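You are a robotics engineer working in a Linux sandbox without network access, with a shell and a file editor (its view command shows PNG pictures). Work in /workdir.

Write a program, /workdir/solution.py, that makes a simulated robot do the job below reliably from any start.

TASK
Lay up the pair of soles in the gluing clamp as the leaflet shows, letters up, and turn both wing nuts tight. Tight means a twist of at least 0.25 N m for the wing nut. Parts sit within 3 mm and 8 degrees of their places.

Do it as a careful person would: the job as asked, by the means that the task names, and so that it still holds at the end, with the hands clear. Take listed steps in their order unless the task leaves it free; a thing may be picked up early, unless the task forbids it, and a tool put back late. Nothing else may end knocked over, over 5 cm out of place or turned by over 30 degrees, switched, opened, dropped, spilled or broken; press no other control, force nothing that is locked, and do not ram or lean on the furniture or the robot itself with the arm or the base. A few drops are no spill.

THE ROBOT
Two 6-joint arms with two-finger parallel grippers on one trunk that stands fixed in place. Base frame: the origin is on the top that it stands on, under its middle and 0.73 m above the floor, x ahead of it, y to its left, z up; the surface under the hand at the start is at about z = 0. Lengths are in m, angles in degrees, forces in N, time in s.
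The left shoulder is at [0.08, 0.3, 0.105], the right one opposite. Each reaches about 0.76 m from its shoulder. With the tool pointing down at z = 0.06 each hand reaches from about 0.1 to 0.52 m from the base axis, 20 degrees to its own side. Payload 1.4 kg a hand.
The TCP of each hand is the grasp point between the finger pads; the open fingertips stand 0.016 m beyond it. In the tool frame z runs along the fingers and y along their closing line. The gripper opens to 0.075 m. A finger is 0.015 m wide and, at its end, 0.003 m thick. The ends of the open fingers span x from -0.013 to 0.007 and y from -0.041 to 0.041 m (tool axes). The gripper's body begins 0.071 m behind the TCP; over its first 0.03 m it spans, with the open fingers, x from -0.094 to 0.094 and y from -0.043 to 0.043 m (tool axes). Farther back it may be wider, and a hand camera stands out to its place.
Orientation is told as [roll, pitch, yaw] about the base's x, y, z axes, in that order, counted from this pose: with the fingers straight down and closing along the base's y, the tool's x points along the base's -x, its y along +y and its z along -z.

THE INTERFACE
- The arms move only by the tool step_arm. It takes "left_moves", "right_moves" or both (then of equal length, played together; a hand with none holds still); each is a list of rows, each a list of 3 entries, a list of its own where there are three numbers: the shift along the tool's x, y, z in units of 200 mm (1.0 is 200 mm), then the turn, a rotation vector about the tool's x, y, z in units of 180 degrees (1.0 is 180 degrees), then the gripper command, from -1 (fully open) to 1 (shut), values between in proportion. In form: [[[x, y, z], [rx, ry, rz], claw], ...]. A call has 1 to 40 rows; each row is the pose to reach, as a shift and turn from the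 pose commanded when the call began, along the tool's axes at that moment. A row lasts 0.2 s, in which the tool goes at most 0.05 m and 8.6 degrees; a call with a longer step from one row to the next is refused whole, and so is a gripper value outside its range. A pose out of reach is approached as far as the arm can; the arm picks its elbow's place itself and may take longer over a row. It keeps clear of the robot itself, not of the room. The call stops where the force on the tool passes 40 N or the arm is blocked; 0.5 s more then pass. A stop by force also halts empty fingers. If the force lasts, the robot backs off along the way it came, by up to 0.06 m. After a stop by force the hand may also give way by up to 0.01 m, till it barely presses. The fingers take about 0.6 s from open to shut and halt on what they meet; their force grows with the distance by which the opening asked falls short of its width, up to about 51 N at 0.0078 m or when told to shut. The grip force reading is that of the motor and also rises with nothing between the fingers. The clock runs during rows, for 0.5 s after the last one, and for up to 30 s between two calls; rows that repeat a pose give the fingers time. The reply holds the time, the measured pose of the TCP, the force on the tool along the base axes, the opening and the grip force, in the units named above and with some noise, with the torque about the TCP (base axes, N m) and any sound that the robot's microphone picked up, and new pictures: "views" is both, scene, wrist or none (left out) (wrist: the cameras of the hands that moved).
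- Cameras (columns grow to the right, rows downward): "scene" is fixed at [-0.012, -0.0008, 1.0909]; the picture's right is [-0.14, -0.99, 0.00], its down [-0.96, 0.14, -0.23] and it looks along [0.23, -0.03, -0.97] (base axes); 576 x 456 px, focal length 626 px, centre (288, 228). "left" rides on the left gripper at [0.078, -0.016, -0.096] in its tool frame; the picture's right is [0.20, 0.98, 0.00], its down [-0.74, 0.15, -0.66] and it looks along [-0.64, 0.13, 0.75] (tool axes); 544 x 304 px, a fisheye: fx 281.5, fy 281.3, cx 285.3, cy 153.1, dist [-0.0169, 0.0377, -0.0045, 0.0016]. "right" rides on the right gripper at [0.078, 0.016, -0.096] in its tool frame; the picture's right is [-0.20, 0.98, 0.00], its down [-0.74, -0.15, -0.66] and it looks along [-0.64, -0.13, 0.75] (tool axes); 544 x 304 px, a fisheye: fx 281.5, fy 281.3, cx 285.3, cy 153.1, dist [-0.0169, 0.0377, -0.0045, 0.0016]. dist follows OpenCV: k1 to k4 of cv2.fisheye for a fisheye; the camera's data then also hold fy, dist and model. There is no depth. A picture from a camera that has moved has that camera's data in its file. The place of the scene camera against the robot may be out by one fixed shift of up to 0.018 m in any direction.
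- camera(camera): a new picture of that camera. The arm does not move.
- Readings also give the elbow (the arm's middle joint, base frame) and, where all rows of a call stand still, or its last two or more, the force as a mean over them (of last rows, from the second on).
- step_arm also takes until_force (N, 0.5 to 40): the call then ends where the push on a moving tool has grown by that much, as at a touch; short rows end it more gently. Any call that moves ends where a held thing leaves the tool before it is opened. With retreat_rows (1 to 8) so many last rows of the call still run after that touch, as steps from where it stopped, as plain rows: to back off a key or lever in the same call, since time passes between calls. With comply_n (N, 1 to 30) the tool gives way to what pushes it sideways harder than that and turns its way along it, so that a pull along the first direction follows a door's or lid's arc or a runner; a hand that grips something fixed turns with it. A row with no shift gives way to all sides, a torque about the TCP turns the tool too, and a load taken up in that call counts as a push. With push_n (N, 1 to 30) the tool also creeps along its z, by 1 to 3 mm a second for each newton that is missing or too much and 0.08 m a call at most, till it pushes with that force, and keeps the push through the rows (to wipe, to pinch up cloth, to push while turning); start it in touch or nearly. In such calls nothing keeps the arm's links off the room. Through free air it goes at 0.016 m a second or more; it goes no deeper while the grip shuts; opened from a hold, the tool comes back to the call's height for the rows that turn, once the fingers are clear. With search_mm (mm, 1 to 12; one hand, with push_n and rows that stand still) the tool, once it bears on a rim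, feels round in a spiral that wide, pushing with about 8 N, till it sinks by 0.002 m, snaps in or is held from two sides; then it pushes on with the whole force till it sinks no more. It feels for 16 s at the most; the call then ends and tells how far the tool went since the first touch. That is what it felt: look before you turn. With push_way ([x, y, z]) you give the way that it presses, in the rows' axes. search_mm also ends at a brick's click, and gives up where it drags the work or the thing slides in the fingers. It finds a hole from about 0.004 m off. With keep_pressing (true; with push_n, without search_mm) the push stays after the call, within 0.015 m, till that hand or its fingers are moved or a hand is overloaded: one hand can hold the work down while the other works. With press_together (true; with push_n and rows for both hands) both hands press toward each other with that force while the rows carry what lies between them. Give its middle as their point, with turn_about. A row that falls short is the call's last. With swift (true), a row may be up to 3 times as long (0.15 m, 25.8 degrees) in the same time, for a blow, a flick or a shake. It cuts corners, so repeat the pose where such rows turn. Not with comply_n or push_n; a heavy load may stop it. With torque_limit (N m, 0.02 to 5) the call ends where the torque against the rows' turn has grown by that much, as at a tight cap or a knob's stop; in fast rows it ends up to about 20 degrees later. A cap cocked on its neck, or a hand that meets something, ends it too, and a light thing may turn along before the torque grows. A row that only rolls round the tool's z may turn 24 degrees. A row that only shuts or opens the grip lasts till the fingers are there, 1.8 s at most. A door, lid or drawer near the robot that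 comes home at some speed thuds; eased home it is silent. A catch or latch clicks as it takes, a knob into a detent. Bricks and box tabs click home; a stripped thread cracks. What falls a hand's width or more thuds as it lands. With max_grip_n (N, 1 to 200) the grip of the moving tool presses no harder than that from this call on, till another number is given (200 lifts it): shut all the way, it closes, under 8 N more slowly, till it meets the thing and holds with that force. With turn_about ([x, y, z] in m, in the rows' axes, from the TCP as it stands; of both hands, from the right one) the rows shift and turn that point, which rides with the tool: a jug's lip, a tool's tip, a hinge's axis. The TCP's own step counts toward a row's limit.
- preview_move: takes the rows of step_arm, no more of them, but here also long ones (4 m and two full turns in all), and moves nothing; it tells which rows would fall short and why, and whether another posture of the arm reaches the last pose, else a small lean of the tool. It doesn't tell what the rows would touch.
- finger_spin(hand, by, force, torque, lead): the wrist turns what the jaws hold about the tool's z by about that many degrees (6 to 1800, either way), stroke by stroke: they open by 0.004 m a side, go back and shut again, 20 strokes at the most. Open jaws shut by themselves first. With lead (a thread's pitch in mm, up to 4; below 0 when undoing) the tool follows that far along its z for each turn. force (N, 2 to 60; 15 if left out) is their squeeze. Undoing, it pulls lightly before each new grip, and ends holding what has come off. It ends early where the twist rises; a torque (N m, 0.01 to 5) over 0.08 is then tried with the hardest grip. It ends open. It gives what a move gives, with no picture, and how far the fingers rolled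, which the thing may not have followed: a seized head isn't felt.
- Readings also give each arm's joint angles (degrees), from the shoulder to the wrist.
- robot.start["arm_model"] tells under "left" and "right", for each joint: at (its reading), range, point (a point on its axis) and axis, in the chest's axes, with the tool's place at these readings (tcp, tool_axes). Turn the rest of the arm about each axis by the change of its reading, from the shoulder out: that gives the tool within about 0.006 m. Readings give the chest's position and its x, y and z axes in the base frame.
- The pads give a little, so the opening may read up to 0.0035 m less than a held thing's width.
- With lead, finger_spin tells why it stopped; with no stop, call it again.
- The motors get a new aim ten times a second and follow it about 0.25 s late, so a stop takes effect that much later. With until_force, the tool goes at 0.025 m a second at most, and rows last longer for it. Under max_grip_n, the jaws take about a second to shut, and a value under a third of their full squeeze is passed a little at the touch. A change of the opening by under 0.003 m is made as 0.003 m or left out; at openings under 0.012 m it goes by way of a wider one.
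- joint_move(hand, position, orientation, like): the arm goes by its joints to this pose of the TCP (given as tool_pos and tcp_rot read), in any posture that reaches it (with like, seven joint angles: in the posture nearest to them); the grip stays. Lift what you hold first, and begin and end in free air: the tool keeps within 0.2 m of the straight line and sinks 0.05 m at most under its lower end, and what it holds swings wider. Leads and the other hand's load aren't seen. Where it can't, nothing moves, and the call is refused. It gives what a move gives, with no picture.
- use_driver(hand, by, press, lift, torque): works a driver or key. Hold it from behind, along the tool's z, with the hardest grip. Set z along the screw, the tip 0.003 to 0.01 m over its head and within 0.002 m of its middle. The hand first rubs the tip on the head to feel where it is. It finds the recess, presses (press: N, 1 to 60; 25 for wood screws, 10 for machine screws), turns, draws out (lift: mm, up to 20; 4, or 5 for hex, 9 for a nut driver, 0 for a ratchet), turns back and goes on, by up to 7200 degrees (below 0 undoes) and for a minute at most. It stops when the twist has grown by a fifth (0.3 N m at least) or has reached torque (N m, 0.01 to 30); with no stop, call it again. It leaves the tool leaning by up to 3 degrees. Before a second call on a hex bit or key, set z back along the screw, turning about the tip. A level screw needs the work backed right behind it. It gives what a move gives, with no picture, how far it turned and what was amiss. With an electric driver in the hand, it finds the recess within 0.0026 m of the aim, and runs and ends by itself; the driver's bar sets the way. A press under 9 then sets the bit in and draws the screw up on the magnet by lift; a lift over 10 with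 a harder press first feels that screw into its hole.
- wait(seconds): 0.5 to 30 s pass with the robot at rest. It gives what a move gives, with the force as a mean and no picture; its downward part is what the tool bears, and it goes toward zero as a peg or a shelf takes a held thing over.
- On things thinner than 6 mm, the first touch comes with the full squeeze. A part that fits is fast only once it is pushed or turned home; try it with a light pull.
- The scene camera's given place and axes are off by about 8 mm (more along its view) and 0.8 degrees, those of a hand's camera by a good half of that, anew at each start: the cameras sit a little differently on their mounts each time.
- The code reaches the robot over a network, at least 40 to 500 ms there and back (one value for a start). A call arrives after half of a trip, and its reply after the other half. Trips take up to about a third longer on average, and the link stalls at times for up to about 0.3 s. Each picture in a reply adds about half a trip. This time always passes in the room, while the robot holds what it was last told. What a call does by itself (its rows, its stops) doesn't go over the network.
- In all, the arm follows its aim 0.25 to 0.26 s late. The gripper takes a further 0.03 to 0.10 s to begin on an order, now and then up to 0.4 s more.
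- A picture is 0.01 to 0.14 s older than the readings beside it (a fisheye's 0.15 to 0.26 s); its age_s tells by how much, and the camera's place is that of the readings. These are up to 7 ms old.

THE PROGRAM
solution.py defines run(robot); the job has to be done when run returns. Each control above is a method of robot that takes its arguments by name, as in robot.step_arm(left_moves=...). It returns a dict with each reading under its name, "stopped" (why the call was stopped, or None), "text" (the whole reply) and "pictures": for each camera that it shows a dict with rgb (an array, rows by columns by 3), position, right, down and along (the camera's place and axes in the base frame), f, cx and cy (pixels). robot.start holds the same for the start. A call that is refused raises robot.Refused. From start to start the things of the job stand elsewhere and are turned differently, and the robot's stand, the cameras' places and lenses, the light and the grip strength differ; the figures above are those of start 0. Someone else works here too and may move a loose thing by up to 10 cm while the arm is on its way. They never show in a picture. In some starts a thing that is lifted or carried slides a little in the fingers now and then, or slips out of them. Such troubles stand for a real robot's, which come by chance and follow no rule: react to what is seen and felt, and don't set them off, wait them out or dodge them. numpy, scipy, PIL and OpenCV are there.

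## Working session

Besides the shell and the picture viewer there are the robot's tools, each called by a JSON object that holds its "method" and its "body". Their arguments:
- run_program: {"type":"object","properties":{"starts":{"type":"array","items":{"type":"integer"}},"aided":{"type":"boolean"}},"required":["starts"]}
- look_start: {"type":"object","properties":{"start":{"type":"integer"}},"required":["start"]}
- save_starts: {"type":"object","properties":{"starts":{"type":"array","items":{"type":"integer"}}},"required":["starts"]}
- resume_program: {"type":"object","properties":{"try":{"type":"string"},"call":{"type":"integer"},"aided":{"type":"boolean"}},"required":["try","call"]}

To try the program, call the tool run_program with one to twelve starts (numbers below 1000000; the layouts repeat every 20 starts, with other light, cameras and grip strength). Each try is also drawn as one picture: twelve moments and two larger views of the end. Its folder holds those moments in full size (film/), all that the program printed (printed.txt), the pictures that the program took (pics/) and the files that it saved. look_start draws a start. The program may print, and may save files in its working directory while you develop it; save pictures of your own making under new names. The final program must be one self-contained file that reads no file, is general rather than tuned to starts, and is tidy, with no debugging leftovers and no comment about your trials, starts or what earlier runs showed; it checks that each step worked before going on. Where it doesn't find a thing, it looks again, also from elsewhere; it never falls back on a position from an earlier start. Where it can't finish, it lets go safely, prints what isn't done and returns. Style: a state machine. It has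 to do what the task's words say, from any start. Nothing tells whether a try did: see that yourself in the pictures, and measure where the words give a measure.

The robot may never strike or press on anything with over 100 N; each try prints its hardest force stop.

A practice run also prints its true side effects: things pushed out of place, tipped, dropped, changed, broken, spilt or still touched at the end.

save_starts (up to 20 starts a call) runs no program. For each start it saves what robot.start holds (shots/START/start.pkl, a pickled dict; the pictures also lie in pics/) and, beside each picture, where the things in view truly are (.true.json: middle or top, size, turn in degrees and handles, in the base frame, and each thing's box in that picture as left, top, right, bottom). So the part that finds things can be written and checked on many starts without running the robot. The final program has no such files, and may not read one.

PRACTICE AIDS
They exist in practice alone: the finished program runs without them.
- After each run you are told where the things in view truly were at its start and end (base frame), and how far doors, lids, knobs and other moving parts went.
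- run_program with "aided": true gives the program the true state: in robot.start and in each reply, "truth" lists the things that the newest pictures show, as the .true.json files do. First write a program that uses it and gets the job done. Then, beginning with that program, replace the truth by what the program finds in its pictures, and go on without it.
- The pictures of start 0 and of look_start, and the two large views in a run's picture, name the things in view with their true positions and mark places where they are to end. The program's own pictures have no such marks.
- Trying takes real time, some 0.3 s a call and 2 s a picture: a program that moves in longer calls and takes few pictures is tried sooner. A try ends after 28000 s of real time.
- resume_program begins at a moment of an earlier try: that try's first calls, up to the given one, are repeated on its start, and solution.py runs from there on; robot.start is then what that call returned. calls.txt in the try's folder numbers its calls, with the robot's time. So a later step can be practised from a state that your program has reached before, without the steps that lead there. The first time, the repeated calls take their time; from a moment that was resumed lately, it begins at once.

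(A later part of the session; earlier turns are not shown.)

```bash
cd /workdir; sed -n 1,520p dev/sol.py
```

```text
"""Lay up a pair of soles in the gluing clamp and tighten both wing nuts.

The hand cameras see everything. Known shapes of the parts are matched to the
pictures, and one Kalman filter keeps the parts' poses together with the
errors of the arms and of the camera mounts. A state machine takes the parts
in the leaflet's order and checks each step before it goes on.
Lengths are in metres and angles in degrees.
"""
import itertools

import cv2
import numpy as np
from scipy.interpolate import CubicSpline
from scipy.ndimage import gaussian_filter1d
from scipy.spatial.transform import Rotation

MM = 1e-3
RAD = np.pi / 180


# ---------------------------------------------------------------- frames

def turn(axis, degrees):
    """A 4 x 4 turn about axis 0, 1 or 2."""
    i, j = (axis + 1) % 3, (axis + 2) % 3
    pose = np.eye(4)
    pose[i, i] = pose[j, j] = np.cos(degrees * RAD)
    pose[j, i] = np.sin(degrees * RAD)
    pose[i, j] = -pose[j, i]
    return pose


def shift(x=0.0, y=0.0, z=0.0):
    pose = np.eye(4)
    pose[:3, 3] = x, y, z
    return pose


def flat(x, y, z, yaw):
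    return shift(x, y, z) @ turn(2, yaw)


def above(pose, height):
    return shift(z=height) @ pose


def inverse(pose):
    back = np.eye(4)
    back[:3, :3] = pose[:3, :3].T
    back[:3, 3] = -pose[:3, :3].T @ pose[:3, 3]
    return back


def carry(pose, points):
    return np.asarray(points) @ pose[:3, :3].T + pose[:3, 3]


def carry_all(poses, points):
    """The same points in each of many frames."""
    return points @ poses[:, :3, :3].transpose(0, 2, 1) + poses[:, None, :3, 3]


def nudged(pose, step):
    """The pose shifted by step[:3] and turned about its origin by step[3:]."""
    moved = shift(*(pose[:3, 3] + step[:3]))
    moved[:3, :3] = cv2.Rodrigues(np.asarray(step[3:], float) * RAD)[0] @ pose[:3, :3]
    return moved


def between(start, end):
    """The step with which nudged() takes start to end."""
    spin = Rotation.from_matrix(end[:3, :3] @ start[:3, :3].T).as_rotvec(degrees=True)
    return np.r_[end[:3, 3] - start[:3, 3], spin]


def heading(pose):
    return np.arctan2(pose[1, 0], pose[0, 0]) / RAD


def tilt(pose):
    return np.arccos(np.clip(pose[2, 2], -1, 1)) / RAD


def wrap(degrees, period=360):
    return (degrees + period / 2) % period - period / 2


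def dot(first, second):
    return np.einsum("...i,...i->...", first, second)


def length(vectors):
    return np.sqrt(dot(vectors, vectors))


def unit(vectors):
    return vectors / (length(vectors)[..., None] + 1e-12)


def twists(axes, point):
    """World twists of shifts along the axes and of turns about them at a point."""
    columns = np.zeros((6, 6))
    columns[:3, :3] = axes
    columns[:3, 3:] = np.cross(point, axes.T).T * RAD
    columns[3:, 3:] = axes * RAD
    return columns


# ---------------------------------------------------------------- shapes

# Colour of an upward face and how much its brightness varies.
COLOURS = {
    "mat": ((33, 60, 62), 0.18), "table": ((100, 78, 50), 0.22),
    "steel": ((90, 94, 93), 0.2), "metal": ((85, 87, 85), 0.7),
    "black": ((36, 36, 36), 0.22), "white": ((140, 140, 134), 0.18),
    "pink": ((130, 62, 86), 0.18), "wood": ((118, 90, 53), 0.18),
    "red": ((105, 40, 35), 0.18), "paper": ((130, 130, 125), 0.6),
    "zinc": ((82, 85, 84), 0.35), "mirror": ((38, 58, 60), 0.3),
}

TABLE_Z, BOARD_Z, BATTEN_Z = 0.0, 10 * MM, 17 * MM
BOARD_SIZE = np.array([330, 880]) * MM
PLATE, PIN_TOP, STUD_TOP = 8 * MM, 47 * MM, 78 * MM
STUD_X, SOLE_Y, GROOVE_DEPTH = 42 * MM, 51.8 * MM, 3 * MM
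THICKNESS = {"outsole": 8 * MM, "midsole": 10 * MM, "footbed": 8 * MM, "pad": 17 * MM,
             "bar": 10 * MM, "washer": 8 * MM, "nut": 11 * MM}
FOAM = ("midsole", "footbed")
GLUED = ("outsole", *FOAM)
SOLES = (*GLUED, "pad")
PINS = np.array([(77, 19.5), (61, 78), (-77, 33.5), (-77, 73.5)]) * MM
LEFT_SOLE = np.array([
    (82.9, -16.1), (82.5, -7.3), (79.3, 1.1), (74.5, 8.6), (68.7, 15.4), (61.9, 21.2),
    (54.2, 25.8), (46.0, 29.3), (37.4, 31.6), (28.6, 33.0), (19.6, 33.3), (10.7, 32.9),
    (1.8, 31.9), (-7.0, 30.6), (-15.9, 29.3), (-24.8, 28.3), (-33.6, 27.3), (-42.6, 26.7),
    (-51.5, 26.4), (-60.4, 25.3), (-68.9, 22.6), (-76.0, 17.3), (-80.8, 9.8), (-82.5, 1.1),
    (-80.4, -7.6), (-75.1, -14.7), (-67.5, -19.4), (-58.9, -21.5), (-50.0, -21.7), (-41.0, -21.0),
    (-32.2, -19.8), (-23.3, -18.9), (-14.4, -18.7), (-5.5, -19.7), (3.2, -21.7), (11.8, -24.3),
    (20.3, -27.1), (28.8, -29.8), (37.5, -31.9), (46.3, -33.0), (55.3, -33.4), (64.2, -32.6),
    (72.7, -29.9), (79.5, -24.3),
]) * MM
WING = np.array([(7, 1), (16, 4), (24, 12), (24.5, 19), (21, 23), (15, 22.5), (7, 10)]) * MM
HUB_RADIUS, HUB_TOP, LEAD_IN = 8.5 * MM, THICKNESS["nut"], 5.2 * MM
BATTEN_X = np.array([-99, -3]) * MM
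BATTEN_Y = np.array([-371, -273, -175, 175, 273, 371]) * MM


def sole_outline(side, count=64):
    """Anticlockwise outline with the toe toward +x; side is 1 for left, -1 for right."""
    ring = np.vstack([LEFT_SOLE, LEFT_SOLE[:1]])
    run = np.r_[0, np.cumsum(length(np.diff(ring, axis=0)))]
    points = CubicSpline(run, ring, bc_type="periodic")(np.arange(count) * run[-1] / count)
    return (points * [1, side])[::side]


def circle(radius, middle=(0, 0), count=20):
    angles = np.arange(count) * 2 * np.pi / count
    return np.c_[np.cos(angles), np.sin(angles)] * radius / np.cos(np.pi / count) + middle


def oblong(size, corner=0.5 * MM):
    angles = np.linspace(0, 90, 5 if corner > MM else 2)
    arcs = [np.c_[np.cos((angles + 90 * k) * RAD), np.sin((angles + 90 * k) * RAD)] * corner
            + (np.divide(size, 2) - corner) * signs
            for k, signs in enumerate([(1, 1), (-1, 1), (-1, -1), (1, -1)])]
    return np.vstack(arcs)


def slab(ring, low, high):
    """The part of an outline between two values of x."""
    kept = []
    for a, b in zip(ring, np.roll(ring, -1, axis=0)):
        if low <= a[0] <= high:
            kept.append(a)
        kept += [a + (b - a) * (x - a[0]) / (b[0] - a[0]) for x in (low, high)
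                 if (a[0] - x) * (b[0] - x) < 0]
    return np.array(kept)


def spread(ring, step):
    """Points about `step` apart on a closed outline, with their directions."""
    sides = np.roll(ring, -1, axis=0) - ring
    counts = np.round(length(sides) / step).astype(int)
    counts[(counts == 0) & (length(sides) > 1.2 * MM)] = 1
    points = [a + side * (k + 0.5) / n for a, side, n in zip(ring, sides, counts) for k in range(n)]
    return np.array(points), np.repeat(unit(sides), counts, axis=0)


class Prism:
    """An outline, with holes running clockwise, drawn out along z."""

    def __init__(self, rings, low, high, colour, place=None, step=5 * MM):
        self.rings, self.low, self.high, self.colour = rings, low, high, colour
        self.place = np.eye(4) if place is None else place
        self.corners = np.vstack(rings)
        self.sides = np.vstack([np.roll(r, -1, axis=0) - r for r in rings])
        self.before = np.vstack([r - np.roll(r, 1, axis=0) for r in rings])
        self.points, self.ways = map(np.vstack, zip(*(spread(r, step) for r in rings)))
        self.box = np.array([[*self.corners.min(0), low], [*self.corners.max(0), high]])

    def edges(self, eye):
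        """Points and directions of the edges that may show from the eye."""
        def facing(points, ways):
            return ways[:, 1] * (eye[0] - points[:, 0]) > ways[:, 0] * (eye[1] - points[:, 1])

        walls = facing(self.points, self.ways)
        points, ways = [], []
        faces = [(self.high, walls | (eye[2] > self.high)), (self.low, walls | (eye[2] < self.low))]
        for z, shown in faces[:1 + (self.high - self.low > MM)]:
            points.append(np.c_[self.points[shown], np.full(shown.sum(), z)])
            ways.append(np.c_[self.ways[shown], np.zeros(shown.sum())])
        rims = self.corners[facing(self.corners, self.sides) != facing(self.corners, self.before)]
        for z in np.arange(self.low + 3 * MM, self.high - 2 * MM, 4 * MM):
            points.append(np.c_[rims, np.full(len(rims), z)])
            ways.append(np.tile([0, 0, 1.0], (len(rims), 1)))
        return np.vstack(points), np.vstack(ways)

    def hit(self, eye, rays):
        """Indices of the rays that meet the prism, their range, and whether on a wall."""
        low, high = (self.box - eye)[..., None] / np.where(np.abs(rays) < 1e-9, 1e-9, rays).T.copy()
        enter, leave = np.minimum(low, high), np.maximum(low, high)
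        near = np.flatnonzero(np.maximum(enter.max(0), 0) < leave.min(0))
        if not len(near):
            return near, np.zeros(0), np.zeros(0, bool)
        rays, enter, leave = rays[near], enter[2, near, None], leave[2, near, None]
        offset = self.corners - eye[:2]
        cross = rays[:, :1] * self.sides[:, 1] - rays[:, 1:2] * self.sides[:, 0] + 1e-15
        share = (offset[:, 0] * rays[:, 1:2] - offset[:, 1] * rays[:, :1]) / cross
        reach = (offset[:, 0] * self.sides[:, 1] - offset[:, 1] * self.sides[:, 0]) / cross
        reach = np.where((share >= 0) & (share < 1), reach, np.inf)
        on_face = (reach < enter).sum(1) % 2 == 1
        walls = np.where((reach >= np.maximum(enter, 0)) & (reach < leave), reach, np.inf)
        return near, np.where(on_face, enter[:, 0], walls.min(1, initial=np.inf)), ~on_face

    def samples(self, step):
        """Points on both faces, about `step` apart."""
        rim = spread(self.rings[0], step)[0] if len(self.rings[0]) < 20 else self.rings[0]
        inner = np.vstack([rim.mean(0) + scale * (rim - rim.mean(0)) for scale in (1, 0.75, 0.45)])
        return np.vstack([np.c_[inner, np.full(len(inner), self.low)], np.c_[rim, np.full(len(rim), self.high)]])


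def build(kind, side, squash=1.0):
    """The prisms of a thing, whose origin is the middle of its underside; foam narrows in a grip."""
    if kind == "board":
        return [Prism([oblong(BOARD_SIZE - 10 * MM)], BOARD_Z - 0.01 * MM, BOARD_Z, "mat", step=12 * MM),
                Prism([oblong(BOARD_SIZE)], 0, BOARD_Z - 0.01 * MM, "table", step=1)] + [
            Prism([oblong((8 * MM, 44 * MM)) + (x, y)], BOARD_Z, BATTEN_Z, "wood")
            for x in BATTEN_X for y in BATTEN_Y]
    if kind == "bed":
        pins = [Prism([circle(3 * MM, pin * [1, y], 12)], PLATE, PIN_TOP - 3 * MM, "metal")
                for pin in PINS for y in (1, -1)]
        studs = [Prism([circle(4 * MM, (x, 0), 16)], PLATE, STUD_TOP - 0.5 * MM, "metal")
                 for x in (STUD_X, -STUD_X)]
        return [Prism([oblong((0.2, 0.2), 8 * MM)], 0, PLATE, "steel", step=4 * MM)] + pins + studs
    if kind == "nut":
        hub = Prism([circle(HUB_RADIUS), circle(4 * MM, count=12)[::-1]], 0, HUB_TOP, "zinc", step=2 * MM)
        return [hub] + [Prism([WING], -1.7 * MM, 1.7 * MM, "zinc", place=turn(2, yaw) @ turn(0, 90),
                              step=2 * MM) for yaw in (0, 180)]
    high = THICKNESS[kind]
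    hole = circle(4.5 * MM, count=16)[::-1]
    if kind == "washer":
        return [Prism([circle(11 * MM, count=32), hole], 0, high, "white", step=2 * MM)]
    if kind == "bar":
        return [Prism([oblong((169.4 * MM, 19.9 * MM)), hole], 0, high, "red", step=3 * MM)]
    ring = sole_outline(side) * [1, squash]
    if kind == "pad":
        inner, outer = STUD_X - 10.5 * MM, STUD_X + 10.5 * MM
        return [Prism([ring], 0, high - GROOVE_DEPTH, "wood")] + [
            Prism([slab(ring, *span)], high - GROOVE_DEPTH, high, "wood")
            for span in ((-1, -outer), (-inner, inner), (outer, 1))]
    return [Prism([ring], 0, high, {"outsole": "black", "midsole": "white", "footbed": "pink"}[kind])]


def resting(kind, fallen):
    """The ways in which a thing may lie; after a fall it may also lean on something or stand on its edge."""
    lying = shift(z=HUB_RADIUS) @ turn(0, 90) @ shift(z=-HUB_TOP)
    ways = [np.eye(4)] + [lying @ turn(2, roll) for roll in (0, -14, 14) if kind == "nut"]
    rolls = range(-120, 121, 30) if kind in SOLES else (30, 60, 90)
    return np.array(ways + [turn(0, roll) for roll in rolls if fallen])


class Body:
    """A thing with a pose in the frame of its parent: the room, the bed or a hand."""

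    def __init__(self, name, kind, side=0):
        self.name, self.kind, self.side = name, kind, side
        self.prisms = build(kind, side)
        self.points = np.vstack([carry(prism.place, prism.samples(6 * MM)) for prism in self.prisms])
        self.long = np.ptp(self.points) > 0.1
        self.parent = self.local = self.slot = None

    @property
    def known(self):
        return self.local is not None and (self.parent is None or self.parent.known)

    @property
    def pose(self):
        return self.local if self.parent is None else self.parent.pose @ self.local

    def motion(self, size):
        """The body's world twist for each entry of the filter's state."""
        columns = np.zeros((6, size)) if self.parent is None else self.parent.motion(size)
        axes = np.eye(3) if self.parent is None else self.parent.pose[:3, :3]
        columns[:, self.slot] = twists(axes, self.pose[:3, 3])
        return columns

    def solids(self, pose=None):
        pose = self.pose if pose is None else pose
        return [(prism, pose @ prism.place) for prism in self.prisms]


# ---------------------------------------------------------------- arms

JOINT_LOW = np.array([-148, -88, 2, -88, 2, -118.0])
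JOINT_HIGH = np.array([173, 118, 175, 88, 178, 118.0])
UPPER_ARM, FOREARM, WRIST_DROP = 0.264, np.array([0.245, 0, 0.06]), 0.074
FULL_SPAN = UPPER_ARM + length(FOREARM)
WRIST_TO_TCP = np.array([0.044, 0, 0.1663])
DOWN = turn(1, 180)
FULL_OPENING, TIP = 75 * MM, 16 * MM
# One finger's rim in the tool frame, y counted from its gripping face.
FINGER = np.array([(-62.4, 3, -49), (-5.8, 0, 14), (5.4, 0, 16), (6.5, 2.5, 16), (7.2, 7.2, -12.5),
                   (7.2, 25.7, -57), (8, 25.7, -66), (-64, 33, -60)]) * MM
FINGER_PIECES = ([0, 1, 2, 3, 4], [0, 4, 5, 6, 7])
# A hand's entries in the filter: joint offsets, sag under weight, camera mount, joint play.
OFFSETS, SAG, MOUNT, PLAY = slice(0, 6), slice(6, 9), slice(9, 15), slice(15, 21)
PLAY_SIGMA = np.array([0.2, 0.2, 0.25, 0.2, 0.2, 0.2])
HAND_SIGMA = np.r_[[2.0] * 6, [0.2] * 3, [4 * MM] * 3, [0.35] * 3, PLAY_SIGMA]


def tool_at(point, yaw, pitch=0.0, roll=0.0):
    return shift(*point) @ turn(2, yaw) @ turn(1, pitch) @ turn(0, roll) @ DOWN


class Arm:
    """Kinematics of one arm; side is 1 for the left and -1 for the right."""

    def __init__(self, side):
        self.side = side
        self.base = np.array([0.06, 0.3 * side, 0.105])

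    def chain(self, joints):
        """The tool's pose and the point and axis of each joint."""
        links = [(self.base, 2, -self.side, 0), ((0.02, 0, 0), 1, 1, 0), ((0, 0, UPPER_ARM), 1, 1, 90),
                 (FOREARM, 1, 1, 90), ((0, 0, -WRIST_DROP), 0, self.side, 90), ((0, 0, 0), 2, self.side, 0)]
        pose, points, axes = np.eye(4), [], []
        for angle, (offset, axis, sense, zero) in zip(joints, links):
            pose = pose @ shift(*offset) @ turn(axis, sense * (angle - zero))
            points.append(pose[:3, 3])
            axes.append(sense * pose[:3, axis])
        return pose @ DOWN @ shift(*WRIST_TO_TCP), np.array(points), np.array(axes)

    def posture(self, poses):
        """The wrist's place, and the tool's pitch, roll and spin against the arm's plane."""
        wrist = poses[..., :3, 3] - poses[..., :3, :3] @ WRIST_TO_TCP - self.base
        out = unit(wrist[..., :2])[..., None]
        axes = poses[..., :3, :3] * np.diag(DOWN)[:3]
        ahead = out[..., 0, :] * axes[..., 0, :] + out[..., 1, :] * axes[..., 1, :]
        aside = out[..., 0, :] * axes[..., 1, :] - out[..., 1, :] * axes[..., 0, :]
        angles = [np.arctan2(ahead[..., 2], axes[..., 2, 2]), np.arcsin(np.clip(-aside[..., 2], -1, 1)),
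                  np.arctan2(aside[..., 0], aside[..., 1])]
        return np.concatenate([wrist, np.stack(angles, axis=-1) / RAD], axis=-1)

    def posed(self, posture):
        """The tool's pose in a posture."""
        bearing = np.arctan2(posture[1], posture[0]) / RAD
        return (flat(*(self.base + posture[:3]), bearing) @ turn(1, posture[3]) @ turn(0, posture[4])
                @ turn(2, posture[5]) @ DOWN @ shift(*WRIST_TO_TCP))

    def solve(self, poses, longest=FULL_SPAN):
        """Joint angles for tool poses, and by how much the arm falls short of its longest span."""
        x, y, z, pitch, roll, spin = np.moveaxis(self.posture(poses), -1, 0)
        out = np.hypot(x, y) - 0.02 + WRIST_DROP * np.sin(pitch * RAD)
        up = z + WRIST_DROP * np.cos(pitch * RAD)
        span, fore = np.minimum(np.hypot(out, up), longest), length(FOREARM)
        rise = np.arccos(np.clip((UPPER_ARM ** 2 + span ** 2 - fore ** 2) / (2 * UPPER_ARM * span), -1, 1))
        bend = np.arccos(np.clip((span ** 2 - UPPER_ARM ** 2 - fore ** 2) / (2 * UPPER_ARM * fore), -1, 1))
        shoulder = (np.arctan2(out, up) - rise) / RAD
        elbow = (bend + np.arctan2(FOREARM[2], FOREARM[0])) / RAD
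        joints = [-self.side * np.arctan2(y, x) / RAD, shoulder, elbow, pitch - shoulder - elbow + 180,
                  90 + self.side * roll, self.side * spin]
        return np.stack(joints, axis=-1), longest - np.hypot(out, up)

    def loads(self, joints):
        """Rough torque of the arm's own weight at each joint, sorted by the SAG entries."""
        pose, points, axes = self.chain(joints)
        masses = [(1.2, (points[1] + points[2]) / 2, 2), (1.0, (points[2] + points[3]) / 2, 3),
                  (0.6, points[3], 4), (1.1, carry(pose, (-0.044, 0, -0.125)), 6)]
        table = np.zeros((6, 3))
        for joint, column in ((1, 0), (2, 1), (3, 2), (4, 2)):
            lever = sum(mass * (point - points[joint]) for mass, point, carriers in masses if joint < carriers)
            table[joint, column] = 9.8 * (lever[0] * axes[joint][1] - lever[1] * axes[joint][0])
        return table


class Hand(Arm):
    """An arm with its estimated errors, which turn readings into true poses and back."""

    known = True

    def __init__(self, side, start):
        super().__init__(side)
        self.name = "left" if side > 0 else "right"
        self.errors = np.zeros(len(HAND_SIGMA))
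        self.slot = self.held = self.gain = None
        self.read(start)
        self.aim, self.claw = self.reading, self.width
        picture = start["pictures"][self.name]
        camera = shift(*picture["position"])
        camera[:3, :3] = Rotation.from_matrix(np.c_[picture["right"], picture["down"], picture["along"]]).as_matrix()
        self.mount = inverse(self.reading) @ camera

    def read(self, reply):
        self.reading = self.chain(np.delete(reply[self.name + "_joint angles"], 2))[0]
        self.reading[:3, 3] = reply[self.name + "_tool_pos"]
        self.joints = self.solve(self.reading)[0]
        self.width = reply[self.name + "_width"]
        self.force = np.array(reply.get(self.name + "_mean force", reply[self.name + "_contact_force"]))
        self.torque = np.array(reply[self.name + "_torque"])

    def error_at(self, joints):
        return self.errors[OFFSETS] + self.loads(joints) @ self.errors[SAG] + self.errors[PLAY]

    def pose_at(self, joints):
        return self.chain(joints + self.error_at(joints))[0]

    @property
    def pose(self):
        return self.pose_at(self.joints)

    def camera_at(self, joints):
        return self.pose_at(joints) @ nudged(self.mount, self.errors[MOUNT])

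    def joints_for(self, pose):
        """The readings at which the tool truly has this pose, or comes nearest to it."""
        joints = self.solve(pose, FULL_SPAN - 3 * MM)[0]
        return np.clip(joints - self.error_at(joints - self.errors[OFFSETS]), JOINT_LOW + 0.5, JOINT_HIGH - 0.5)

    def room(self, poses):
        """Degrees left to the nearest joint limit at true poses; 1.5 mm of reach count as one."""
        joints, spare = self.solve(poses, FULL_SPAN - 3 * MM)
        joints = joints - self.errors[OFFSETS]
        return np.minimum(np.minimum(joints - JOINT_LOW, JOINT_HIGH - joints).min(-1), spare / (1.5 * MM))

    def motion(self, size):
        """The tool's world twist for each entry of the filter's state."""
        _, points, axes = self.chain(self.joints + self.error_at(self.joints))
        screws = np.vstack([np.cross(points, axes).T, axes.T]) * RAD
        columns = np.zeros((6, size))
        own = columns[:, self.slot]
        own[:, OFFSETS] = own[:, PLAY] = screws
        own[:, SAG] = screws @ self.loads(self.joints)
        return columns

    def camera_motion(self, size):
        columns = self.motion(size)
        columns[:, self.slot][:, MOUNT] = twists(self.pose[:3, :3], self.camera_at(self.joints)[:3, 3])
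        return columns


# ---------------------------------------------------------------- pictures

class View:
    """One picture of a hand camera, with the readings that go with it."""

    def __init__(self, hand, picture):
        self.hand, self.joints, self.width = hand, hand.joints, hand.width
        self.focal = np.array([picture["f"], picture["fy"]])
        self.centre = np.array([picture["cx"], picture["cy"]])
        self.bend = np.r_[picture["dist"][::-1], 1]
        self.raw = cv2.GaussianBlur(picture["rgb"].astype(np.float32), (0, 0), 0.6)
        self.size = np.array(self.raw.shape[1::-1])
        self.anchor = self.local = self.edges = None
        self.shows_clamp = False
        if hand.gain is None:
            self.balance()

    def balance(self):
        """Take the camera's brightness and colour cast from the teal mat."""
        red, green, blue = self.raw.transpose(2, 0, 1)
        teal = (green > 1.4 * red) & (blue > 1.3 * red) & (green > 20)
        if teal.sum() > 10000:
            self.hand.gain = np.float32(np.median(self.raw[teal], axis=0) / COLOURS["mat"][0])

    @property
    def image(self):
        return self.raw if self.hand.gain is None else self.raw / self.hand.gain

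    @property
    def camera(self):
        return self.hand.camera_at(self.joints) if self.anchor is None else self.anchor.pose @ self.local

    def motion(self, size):
        return self.hand.camera_motion(size) if self.anchor is None else self.anchor.motion(size)

    def fix(self, anchor):
        """Tie the camera's present pose to a body, for use after the hand has moved on."""
        self.anchor, self.local = anchor, inverse(anchor.pose) @ self.camera

    def project(self, camera, points):
        local = (points - camera[:3, 3]) @ camera[:3, :3]
        across = length(local[..., :2]) + 1e-12
        angle = np.arctan2(across, local[..., 2])
        radius = angle * np.polyval(self.bend, np.minimum(angle ** 2, 2.2))
        return local[..., :2] * (radius / across)[..., None] * self.focal + self.centre

    def rays(self, camera, pixels):
        plane = (pixels - self.centre) / self.focal
        radius = angle = length(plane) + 1e-12
        for _ in range(5):
            angle = radius / np.polyval(self.bend, angle ** 2)
        return np.c_[plane * (np.sin(angle) / radius)[:, None], np.cos(angle)] @ camera[:3, :3].T

    def fingers(self):
        """The rims of both fingers in the tool frame."""
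        return [(FINGER + [0, self.width / 2, 0]) * [1, y, 1] for y in (1, -1)]

    def clear(self, margin=4):
        """A mask of the pixels that the gripper leaves free."""
        camera = nudged(self.hand.mount, self.hand.errors[MOUNT])
        hidden = np.zeros(self.size[::-1], np.uint8)
```

```bash
cd /workdir; sed -n 520,1010p dev/sol.py
```

```text
        hidden = np.zeros(self.size[::-1], np.uint8)
        for rim in self.fingers():
            for piece in (rim[corners] for corners in FINGER_PIECES):
                chords = np.vstack([np.linspace(a, b, 6) for a, b in itertools.combinations(piece, 2)])
                cv2.fillConvexPoly(hidden, cv2.convexHull(np.int32(np.round(self.project(camera, chords)))), 1)
        hidden[int(0.85 * self.size[1]):] = 1
        hidden = cv2.dilate(hidden, cv2.getStructuringElement(cv2.MORPH_ELLIPSE, (2 * margin + 1,) * 2))
        return np.pad(1 - hidden[3:-3, 3:-3], 3).astype(np.float32)


def pick_up(image, pixels):
    """The image's values at sub-pixel places; nought outside it."""
    places = np.float32(pixels).reshape(len(pixels), -1, 2)
    values = cv2.remap(image, places, None, cv2.INTER_LINEAR)
    return values.reshape(pixels.shape[:-1] + image.shape[2:])


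def misfit(pixels, colour, variation):
    """Squared distance of pixels from a colour that may be lit or shaded."""
    scale = np.maximum(dot(pixels, colour) / dot(colour, colour), 0.02)
    tint = length(pixels - scale[..., None] * colour) / (2.5 + 0.06 * length(pixels))
    light = np.log(scale) / variation
    return tint ** 2 + np.where(light < 0, 0.6 * light, light) ** 2


def cast(solids, eye, rays):
    """For each ray: the first solid that it meets (-1 for the table), whether on a wall, and the range."""
    ranges = np.where(rays[:, 2] < -0.05, (TABLE_Z - eye[2]) / np.minimum(rays[:, 2], -0.05), 9.0)
    found, walls = np.full(len(rays), -1), np.zeros(len(rays), bool)
    for index, (prism, pose) in enumerate(solids):
        near, reach, wall = prism.hit(carry(inverse(pose), eye), rays @ pose[:3, :3])
        first = reach < ranges[near]
        near = near[first]
        ranges[near], found[near], walls[near] = reach[first], index, wall[first]
    return found, walls, ranges


def face_colours(solids):
    """Colour and variation of the faces (even rows) and walls (odd rows); the table comes last."""
    looks = []
    for prism, pose in solids:
        colour, variation = COLOURS[prism.colour]
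        if prism.colour == "zinc":
            looks += [COLOURS["zinc"], COLOURS["mirror"]][::1 if abs(pose[2, 2]) > 0.7 else -1]
        elif abs(pose[2, 2]) < 0.9:
            looks += [(np.multiply(colour, 0.75), variation + 0.15)] * 2
        else:
            looks += [(colour, variation), (np.multiply(colour, 0.6), variation + 0.15)]
    colours, variation = zip(*looks, COLOURS["table"], COLOURS["table"])
    return np.array(colours, float), np.array(variation)


class Edges:
    """Model edges that show in a view, and how well the picture fits across each of them."""

    STEP = 0.5

    def __init__(self, view, camera, points, ways):
        self.view, self.camera, self.points = view, camera, points
        self.pixels = view.project(camera, points)
        self.along = unit(view.project(camera, points + 1e-4 * ways) - self.pixels)
        self.across = self.along[:, ::-1] * [1, -1]
        self.owner = np.zeros(len(points), int)
        self.line = np.zeros(len(points), bool)

    def keep(self, mask):
        for name, value in vars(self).items():
            if name not in ("view", "camera"):
                setattr(self, name, value[mask])

    def gradient(self):
        """Pixels that each edge moves across itself for a world twist of its point."""
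        slope = np.stack([((self.view.project(self.camera, self.points + 1e-5 * axis) - self.pixels)
                           * self.across).sum(1) for axis in np.eye(3)], axis=1) / 1e-5
        return np.c_[slope, np.cross(self.points, slope)]

    def profiles(self, reach):
        offsets = np.arange(-reach - 2.5, reach + 2.6, self.STEP)
        middle = self.pixels[:, None] + offsets[:, None] * self.across[:, None]
        image = self.view.image
        return sum(pick_up(image, middle + k * self.along[:, None]) for k in (-1.5, 0, 1.5)) / 3

    def match(self, reach):
        """Score each offset within reach (pixels) and mark the peaks."""
        def at(pixels):
            first = int(round((pixels + 2.5) / self.STEP))
            return profile[:, first:first + count]

        profile, count = self.profiles(reach), int(round(2 * reach / self.STEP)) + 1
        self.offsets = np.linspace(-reach, reach, count)
        strength = ((at(1) + at(1.5) - at(-1) - at(-1.5)) * self.contrast[:, None]).sum(2) / 2
        for side, colour, variation in zip((-2.5, 2.5), self.colours.transpose(1, 0, 2), self.variation.T):
            fit = np.exp(-misfit(at(side), colour[:, None], variation[:, None]) / 12)
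            likeness = fit if side < 0 else (0.35 + 0.65 * likeness) * (0.35 + 0.65 * fit)
        before, middle, after = (at(k)[self.line].mean(2) for k in (-2.5, 0, 2.5))
        strength[self.line] = (middle - (before + after) / 2) / 22
        likeness[self.line] *= np.abs(before - after) < 22 * strength[self.line]
        curve = np.pad(strength, ((0, 0), (1, 1)), constant_values=9)
        left, right = curve[:, :-2] - strength, curve[:, 2:] - strength
        self.score = np.clip(strength / 0.6, 0, 1) * likeness
        self.score *= (left < 0) & (right <= 0) & (self.score > 0.22)
        self.peaks = self.offsets + self.STEP * np.clip((left - right) / (2 * (left + right) - 1e-9), -1, 1)

    def nearest(self, guess, sigma):
        """The likeliest peak near each guessed offset, and its weight."""
        weights = self.score / (1 + ((self.peaks - guess[:, None]) / sigma) ** 2) ** 2
        rows, best = np.arange(len(guess)), weights.argmax(1)
        return self.peaks[rows, best], weights[rows, best]


def body_edges(view, bodies, others):
    """The clean edges of the bodies: unhidden, and between two faces that look different."""
    camera = view.camera
    eye = camera[:3, 3]
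    solids, parts = [], []
    for owner, body in enumerate(bodies):
        first = len(solids)
        for prism, pose in body.solids():
            points, ways = prism.edges(carry(inverse(pose), eye))
            parts.append((carry(pose, points), ways @ pose[:3, :3].T, [(owner, len(solids), 0)] * len(points)))
            solids.append((prism, pose))
        for side in (1, -1) if body.kind == "bed" else ():
            points, ways = spread(sole_outline(side) + [0, side * SOLE_Y], 5 * MM)
            pose = solids[first][1]
            parts.append((carry(pose, np.c_[points, np.full(len(points), PLATE)]), ways @ pose[:3, :2].T,
                          [(owner, first, 1)] * len(points)))
    solids += others
    edges = Edges(view, camera, np.vstack([p[0] for p in parts]), np.vstack([p[1] for p in parts]))
    edges.owner, edges.solid, line = np.array([tag for p in parts for tag in p[2]]).T
    edges.line = line > 0
    edges.keep((pick_up(view.clear(), edges.pixels) > 0.99) & (length(edges.points - eye) < 0.45))

    probes = edges.pixels[:, None] + np.array([-2.4, -0.7, 0.7, 2.4])[:, None] * edges.across[:, None]
    found, walls, ranges = (a.reshape(-1, 4) for a in cast(solids, eye, view.rays(camera, probes.reshape(-1, 2))))
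    faces = 2 * found + walls
    colours, variation = face_colours(solids)
    edges.colours, edges.variation = colours[faces[:, 1:3]], variation[faces[:, 1:3]]
    own = (found[:, 1:3] == edges.solid[:, None]) & (ranges[:, 1:3] > length(edges.points - eye)[:, None] - 8 * MM)
    clean = (faces[:, 0] == faces[:, 1]) & (faces[:, 2] == faces[:, 3]) & own.any(1)

    shades = edges.colours * edges.variation[..., None]
    noise = 2.5 + 0.03 * length(edges.colours).sum(1)
    scatter = np.einsum("nsi,nsj->nij", shades, shades) + noise[:, None, None] ** 2 * np.eye(3)
    step = edges.colours[:, 1] - edges.colours[:, 0]
    way = np.linalg.solve(scatter, step[..., None])[..., 0]
    distinct = (way * step).sum(1)
    edges.contrast = way / (distinct[:, None] + 1e-9)
    edges.keep(clean & np.where(edges.line, own.all(1), distinct > 1.2))
    return edges


def finger_edges(view):
    """The outlines of the open fingers, dark against whatever lies behind them."""
    pose, points, ways = view.hand.pose, [], []
    for rim, sense in zip(view.fingers(), (1, -1)):
        for corner, count in ((0, 14), (1, 3), (2, 1), (3, 7), (4, 12)):
            points.append(np.linspace(rim[corner], rim[corner + 1], count + 2)[1:-1])
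            ways.append(np.tile(sense * unit(rim[corner + 1] - rim[corner]), (count, 1)))
    edges = Edges(view, view.camera, carry(pose, np.vstack(points)), np.vstack(ways) @ pose[:3, :3].T)
    count = len(edges.points)
    edges.colours = np.tile(np.array([COLOURS["black"][0], COLOURS["steel"][0]], float), (count, 1, 1))
    edges.variation = np.tile([0.5, 2.0], (count, 1))
    edges.contrast = np.full((count, 3), 1 / 90)
    return edges


# ---------------------------------------------------------------- the filter

def doubt(across, up, lean, yaw):
    """Standard deviations of a pose, from millimetres and degrees."""
    return np.array([across * MM, across * MM, up * MM, lean, lean, yaw])


class Filter:
    """Errors of both hands and poses of all bodies, with their joint covariance."""

    def __init__(self, hands, bodies):
        self.hands, self.bodies, self.size = hands, bodies, 0
        for member, size in [(hand, len(HAND_SIGMA)) for hand in hands] + [(body, 6) for body in bodies]:
            member.slot = slice(self.size, self.size + size)
            self.size += size
        self.covariance = np.zeros((self.size, self.size))
        self.random = np.random.default_rng(0)
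        self.furniture = []
        for hand in hands:
            self.forget(hand, HAND_SIGMA)

    def forget(self, member, sigmas):
        self.covariance[member.slot] = self.covariance[:, member.slot] = 0
        self.loosen(member, sigmas)

    def loosen(self, member, sigmas):
        self.covariance[member.slot, member.slot] += np.diag(np.square(sigmas))

    def put(self, body, parent, pose, sigmas):
        """Believe that a body has this world pose and rides with the parent."""
        body.parent = parent
        body.local = pose if parent is None else inverse(parent.pose) @ pose
        self.forget(body, sigmas)

    def travelled(self, hand, degrees):
        """What is known of a joint's play fades as the joint moves."""
        play = np.arange(self.size)[hand.slot][PLAY]
        kept = 0.9 * np.exp(-np.abs(degrees) / 15)
        hand.errors[PLAY] *= kept
        self.covariance[play] *= kept[:, None]
        self.covariance[:, play] *= kept
        self.covariance[play, play] += (1 - kept ** 2) * PLAY_SIGMA ** 2

    def state(self):
        return ([hand.errors.copy() for hand in self.hands], [body.local for body in self.bodies],
                self.covariance.copy())

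    def restore(self, state, change=None):
        change = np.zeros(self.size) if change is None else change
        for hand, errors in zip(self.hands, state[0]):
            hand.errors = errors + change[hand.slot]
        for body, local in zip(self.bodies, state[1]):
            body.local = None if local is None else nudged(local, change[body.slot])
        self.covariance = state[2].copy()

    def solids(self, without=()):
        return self.furniture + [solid for body in self.bodies if body.known and body not in without
                                 for solid in body.solids()]

    def suggest(self, view, body, pose, noise):
        """Take in that a view shows the body at this pose."""
        rows = np.linalg.solve(twists(np.eye(3), pose[:3, 3]), body.motion(self.size) - view.motion(self.size))
        gain = np.linalg.solve(rows @ self.covariance @ rows.T + noise, rows @ self.covariance).T
        self.restore(self.state(), gain @ between(body.pose, pose))
        self.covariance -= gain @ rows @ self.covariance

    def observe(self, view, bodies, needed=0.5):
        """Fit the bodies to the newest view; the first of them leads the wide search.

        Returns the share of the edges that fit. Below `needed` nothing is changed.
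        """
        return self.fit(view, bodies, lambda: body_edges(view, bodies, self.solids(bodies)), needed)

    def observe_fingers(self, view):
        return self.fit(view, [view.hand], lambda: finger_edges(view), 0.5)

    def fit(self, view, members, find_edges, needed):
        start, change, spreads = self.state(), np.zeros(self.size), self.covariance
        for stage in range(3):
            edges = find_edges()
            if len(edges.points) < 10:
                self.restore(start)
                return 0.0
            slope = edges.gradient()
            motions = np.array([m.motion(self.size) for m in members]) - view.motion(self.size)
            rows = np.einsum("ni,nij->nj", slope, motions[edges.owner])
            origin, reach = change, 3
            if stage == 0:
                reach = int(np.clip(3 * np.percentile(((rows @ spreads) * rows).sum(1), 80) ** 0.5 + 2, 4, 22))
            edges.match(reach if stage != 1 else 4)
            if reach > 4:
                lead = motions[0] @ spreads @ motions[0].T + 1e-14 * np.eye(6)
                change = spreads @ motions[0].T @ np.linalg.solve(lead, self.search(edges, slope, lead))
            counts = np.bincount(edges.owner)[edges.owner]
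            for sigma in (3, 2, 1.5, 1) if stage == 0 else (1.5, 1, 1):
                offsets, weights = edges.nearest(rows @ (change - origin), sigma)
                weighted = rows.T * weights / (0.4 ** 2 * (1 + counts / 30))
                gain = np.linalg.solve(np.eye(self.size) + spreads @ weighted @ rows, spreads)
                change = gain @ weighted @ (offsets + rows @ origin)
            self.restore(start, change)
        guess = rows @ (change - origin)
        offsets, weights = edges.nearest(guess, 1)
        edges.fits = (weights > 0) & (np.abs(offsets - guess) < 1)
        view.edges = edges
        if edges.fits.mean() < needed:
            self.restore(start)
        else:
            self.covariance = (gain + gain.T) / 2
        return edges.fits.mean()

    def search(self, edges, slope, covariance):
        """The likely twist that lays most edges on peaks, by shrinking random draws."""
        best, root, rows = np.zeros(6), np.linalg.cholesky(covariance), np.arange(len(slope))[:, None]
        scale = 1.0
        for blur in (2.5, 2.0, 1.5, 1.0, 1.0):
            smooth = gaussian_filter1d(edges.score, blur / edges.STEP, axis=1, mode="constant") * blur
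            smooth = np.pad(np.minimum(smooth, 0.25), ((0, 0), (1, 1)))
            draws = best[:, None] + scale * self.random.standard_normal((6, 2500 if scale == 1 else 700))
            draws[:, 0] = best
            cells = np.round((slope @ root @ draws - edges.offsets[0]) / edges.STEP).astype(int) + 1
            scores = smooth[rows, np.clip(cells, 0, smooth.shape[1] - 1)].mean(0) - 0.001 * (draws ** 2).sum(0)
            best, scale = draws[:, scores.argmax()], scale * 0.55
        return root @ best


# ---------------------------------------------------------------- finding things

def likeness(pixels, colour, variation):
    return np.exp(-(misfit(pixels, np.asarray(colour, np.float32), variation) / 5.5) ** 2)


def evidence(view, colour, solids, screens):
    """How much each pixel speaks for or against a thing of this colour, and its weight.

    A pixel that the known solids explain counts little, and one on a screen not at all.
    Also returns places where the thing may be, with their odds.
    """
    image, camera, size = view.image, view.camera, tuple(view.size)
    grid = np.mgrid[1.5:size[1]:4, 1.5:size[0]:4][::-1].transpose(1, 2, 0)
    rays = view.rays(camera, grid.reshape(-1, 2))
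    solids = screens + solids
    found, walls, ranges = cast(solids, camera[:3, 3], rays)

    def enlarged(values, spread=1):
        values = cv2.dilate(np.float32(values).reshape(grid.shape[:2]), np.ones((spread, spread)))
        return cv2.resize(values, size)

    shade, variation = COLOURS[colour]
    wanted = np.maximum(likeness(image, shade, variation), 0.75 * likeness(image, np.multiply(shade, 0.6), variation))
    some = wanted > 0.1
    explained = np.zeros(some.sum())
    looks, which = np.unique(np.c_[face_colours(solids)][2 * found + walls], axis=0, return_inverse=True)
    for index, look in enumerate(looks):
        region = enlarged(which == index, 3)[some]
        explained = np.maximum(explained, region * likeness(image[some], look[:3], look[3]))
    wanted[some] *= 1 - 0.8 * explained
    speaks = 2 * wanted - 1
    hidden = enlarged((found >= 0) & (found < len(screens)), 3)
    weight = view.clear() * (1 - hidden) * enlarged(np.minimum(0.25 / ranges, 1.3) ** 4)
    odds = pick_up(np.float32(np.maximum(speaks, 0) * weight), grid).ravel() * ranges ** 2 * (ranges < 0.5)
    places = camera[:3, 3] + rays * ranges[:, None]
    return np.float32(np.dstack([speaks * weight, weight])), places[odds > 0], odds[odds > 0]


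class Finder:
    """Looks for a body by its colour and outline in several views at once."""

    ZONE = np.array([(0.05, -0.72), (0.6, 0.72)])

    def __init__(self, estimate, views, colour, screens=()):
        self.filter, self.random, self.views = estimate, estimate.random, views
        solids = estimate.solids(screens)[len(estimate.furniture):]
        screens = estimate.furniture + [solid for body in screens for solid in body.solids()]
        self.maps, places, odds = zip(*(evidence(view, colour, solids, screens) for view in views))
        self.cameras = [view.camera for view in views]
        self.places = np.vstack(places)[:, :2]
        self.odds = np.concatenate(odds) * ((self.places > self.ZONE[0]) & (self.places < self.ZONE[1])).all(1)
        self.relief = Relief(estimate.solids([hand.held for hand in estimate.hands]))

    def middle(self):
        """The pose of the smallest oblong round all that has the colour, or None."""
        places = self.places[self.odds > 0.004]
        if len(places) < 500:
            return None
        turns = [turn(2, yaw) for yaw in np.arange(-30, 30, 0.5)]
        boxes = np.array([np.percentile(places @ pose[:2, :2], (0.1, 99.9), axis=0) for pose in turns])
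        best = np.ptp(boxes, axis=1).prod(1).argmin()
        return turns[best] @ shift(*boxes[best].mean(0))

    def ranked(self, body, pose):
        """The views that show the body at this pose, the best first."""
        points = carry(pose, body.points)
        shown = np.array([pick_up(clues, view.project(camera, points))[:, 1].mean()
                          for view, camera, clues in zip(self.views, self.cameras, self.maps)])
        return [self.views[index] for index in np.argsort(-shown) if shown[index] > 0.2 * shown.max()]

    @staticmethod
    def probes(body):
        """Points inside and outside the body's outline, on its lower and its upper face."""
        size = np.ptp(body.points)
        gap, rings = 1.5 * MM + 0.008 * size, []
        for prism in body.prisms[:3 if body.kind == "nut" else 1]:
            rim, ways = spread(prism.rings[0], 4 * MM + 0.05 * size * body.long)
            kept = slice(0, None, 1 + len(rim) // 60)
            rim, out = rim[kept], gap * ways[kept, ::-1] * [1, -1]
            far = np.arange(len(rim))[:, None] % 3 == 0
            inner, outer = np.where(far, 0.3 * rim.mean(0) + 0.7 * rim, rim - out), rim + out + 2 * far * out
            rings.append([carry(prism.place, np.c_[ring, np.full(len(rim), z)])
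                          for ring in (inner, outer) for z in (prism.low, prism.high)])
        return np.concatenate(rings, axis=1)

    def scores(self, poses, probes):
        """Up to 1: how well the inside shows the colour, and the outside does not."""
        points = carry_all(poses, probes.reshape(-1, 3)).astype(np.float32)
        total = np.zeros(points.shape[:2] + (2,), np.float32)
        for view, camera, clues in zip(self.views, self.cameras, self.maps):
            near = length(poses[:, :2, 3] - carry(camera, (0, 0, 0.2))[:2]) < 0.2 + np.ptp(probes) / 2
            if near.any():
                total[near] += pick_up(clues, view.project(np.float32(camera), points[near]))
        speaks = (total[..., 0] / (total[..., 1] + 0.1)).reshape(len(poses), 4, -1)
        return (speaks[:, :2].mean(1) - speaks[:, 2:].min(1)).mean(1) / 2

    def candidates(self, body, lean=0.0):
        """Distinct pairs of score and pose, the best first, from random draws that climb."""
        probes, size, rests = self.probes(body), np.ptp(body.points), resting(body.kind, lean > 0)
        draws, climbers, children = (2500, 24, 20) if body.long else (6000, 72, 14)
        if lean:
            draws, climbers = 10000, 72

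        def judged(spots, rest):
            poses = np.tile(np.eye(4), (len(spots), 1, 1))
            poses[:, :3, :3] = Rotation.from_euler("zxy", spots[:, 2:], degrees=True).as_matrix()
            poses[:, :2, 3] = spots[:, :2]
            poses = poses @ rests[rest]
            poses[:, 2, 3] -= self.relief.gap(poses, body.points, 0)
            return self.scores(poses, probes), poses

        if self.odds.sum() == 0:
            return []
        cells = np.unique(np.round(self.places / (size / 2)) @ [1, 1000], return_inverse=True)[1]
        odds = self.odds / np.sqrt(np.bincount(cells, self.odds)[cells] + 1e-9)
        rest, yaws = self.random.integers(len(rests), size=draws), self.random.uniform(0, 360, draws)
        spots = np.c_[self.random.choice(self.places, draws, p=odds / odds.sum()), yaws,
                      self.random.normal(0, lean, (draws, 2))]
        offsets = 0.7 * carry_all(rests[rest], self.random.choice(body.points, (draws, 1)))[:, 0]
        spots[:, :2] -= Rotation.from_euler("z", yaws, degrees=True).apply(offsets)[:, :2]
        order = np.argsort(-judged(spots, rest)[0])[:1500]
        alike = (rest[order, None] == rest[order]) | (lean == 0)
        crowd = np.tril(alike & (length(spots[order, None, :2] - spots[order, :2]) < 0.03)).sum(1)
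        best = order[np.argsort(crowd > 7, kind="stable")[:climbers]]
        spots, rest = spots[best], rest[best]
        for scale in 0.72 ** np.arange(9):
            steps = self.random.normal(0, scale, (climbers, children, 5)) * (np.arange(children) > 0)[:, None]
            tried = (spots[:, None] + steps * [*[3 * MM + 0.04 * size] * 2, 10 if body.long else 30, lean, lean])
            scores, poses = judged(tried.reshape(-1, 5), rest.repeat(children))
            best = scores.reshape(climbers, -1).argmax(1) + children * np.arange(climbers)
            spots = tried.reshape(-1, 5)[best]
        found = []
        for index in best[np.argsort(-scores[best])]:
            if all(apart(body, poses[index], pose) for _, pose in found):
                found.append((scores[index], poses[index]))
        return found

    def support(self, body, parent, pose, lean):
        """Put the body at a pose and fit it to the best views; returns the share of edges that fit."""
        fits = []
        self.filter.put(body, parent, pose, doubt(2.5, 0.3 + lean, 0.2 + lean, 3 if body.long else 10))
        for view in self.ranked(body, pose)[:3]:
            self.filter.loosen(body, doubt(1.5, 0.2, 0.1, 0.5))
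            view.edges = None
            self.filter.observe(view, [body], 0.35)
            fits += [] if view.edges is None else list(view.edges.fits)
            if len(fits) > 20 and np.mean(fits) < 0.35:
                break
        return sum(fits) / (len(fits) + 5)

    def settle(self, bodies, parent, lean, scout):
        """Of the scout's candidates for these bodies, place the one that the views support best."""
        start, best = self.filter.state(), (0.0, None, None)
        found = [(score, body, pose) for body in {body.side: body for body in bodies}.values()
                 for score, pose in scout.candidates(body, lean)[:24 if body.kind == "nut" else 5]]
        twins = [twin.pose for twin in self.filter.bodies if twin.known and twin.kind == bodies[0].kind]
        for score, body, pose in sorted(found, key=lambda entry: -entry[0]):
            if score > max(0.15, best[0] - 0.9) and all(length((pose - twin)[:2, 3]) > 18 * MM for twin in twins):
                share = self.support(body, parent, pose, lean or 5 * (tilt(pose) > 30))
                if share > 0.6 and share + score > best[0]:
                    best = share + score, body, self.filter.state()
                self.filter.restore(start)
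        if best[1] is not None:
            self.filter.restore(best[2])
        return best[1]


def apart(body, first, second):
    """Whether a body takes up clearly different room in two poses."""
    ours, theirs = carry(first, body.points[::3]), carry(second, body.points)
    return length(ours[:, None] - theirs).min(1).max() > 5 * MM


# ---------------------------------------------------------------- planning

def furniture(board):
    """The leaflet's easel behind the board, the camera's pole and the feet of the arms."""
    easel = np.array([(0, 0), (0.2, 0), (0.2, 0.275)]) + (BOARD_SIZE[0] / 2 + 5 * MM, 0)
    solids = [(Prism([easel], -0.24, 0.24, "paper", step=1), board.pose @ turn(0, 90))]
    for middle, radius, high in (((0, 0), 0.055, 0.08), ((0, 0), 0.025, 1.0),
                                 ((0.06, 0.3), 0.05, 0.15), ((0.06, -0.3), 0.05, 0.15)):
        solids.append((Prism([circle(radius, middle)], 0, high, "paper"), np.eye(4)))
    return solids


class Relief:
    """How high things stand at each place of the table."""

    CELL, CORNER, CELLS = 2 * MM, np.array([-0.1, -0.8]), np.array([450, 800])

    def __init__(self, solids):
        heights, far = np.zeros(self.CELLS, np.float32), 50.0
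        for prism, pose in solids:
            corners = carry(pose, list(itertools.product(*prism.box.T)))
            low, high = self.cells(corners.min(0)), self.cells(corners.max(0)) + 1
            cells = np.mgrid[low[0]:high[0], low[1]:high[1]].reshape(2, -1).T
            eye = np.r_[corners.mean(0)[:2], far]
            rays = np.c_[cells * self.CELL + self.CORNER, np.zeros(len(cells))] - eye
            near, reach, _ = prism.hit(carry(inverse(pose), eye), rays @ pose[:3, :3])
```

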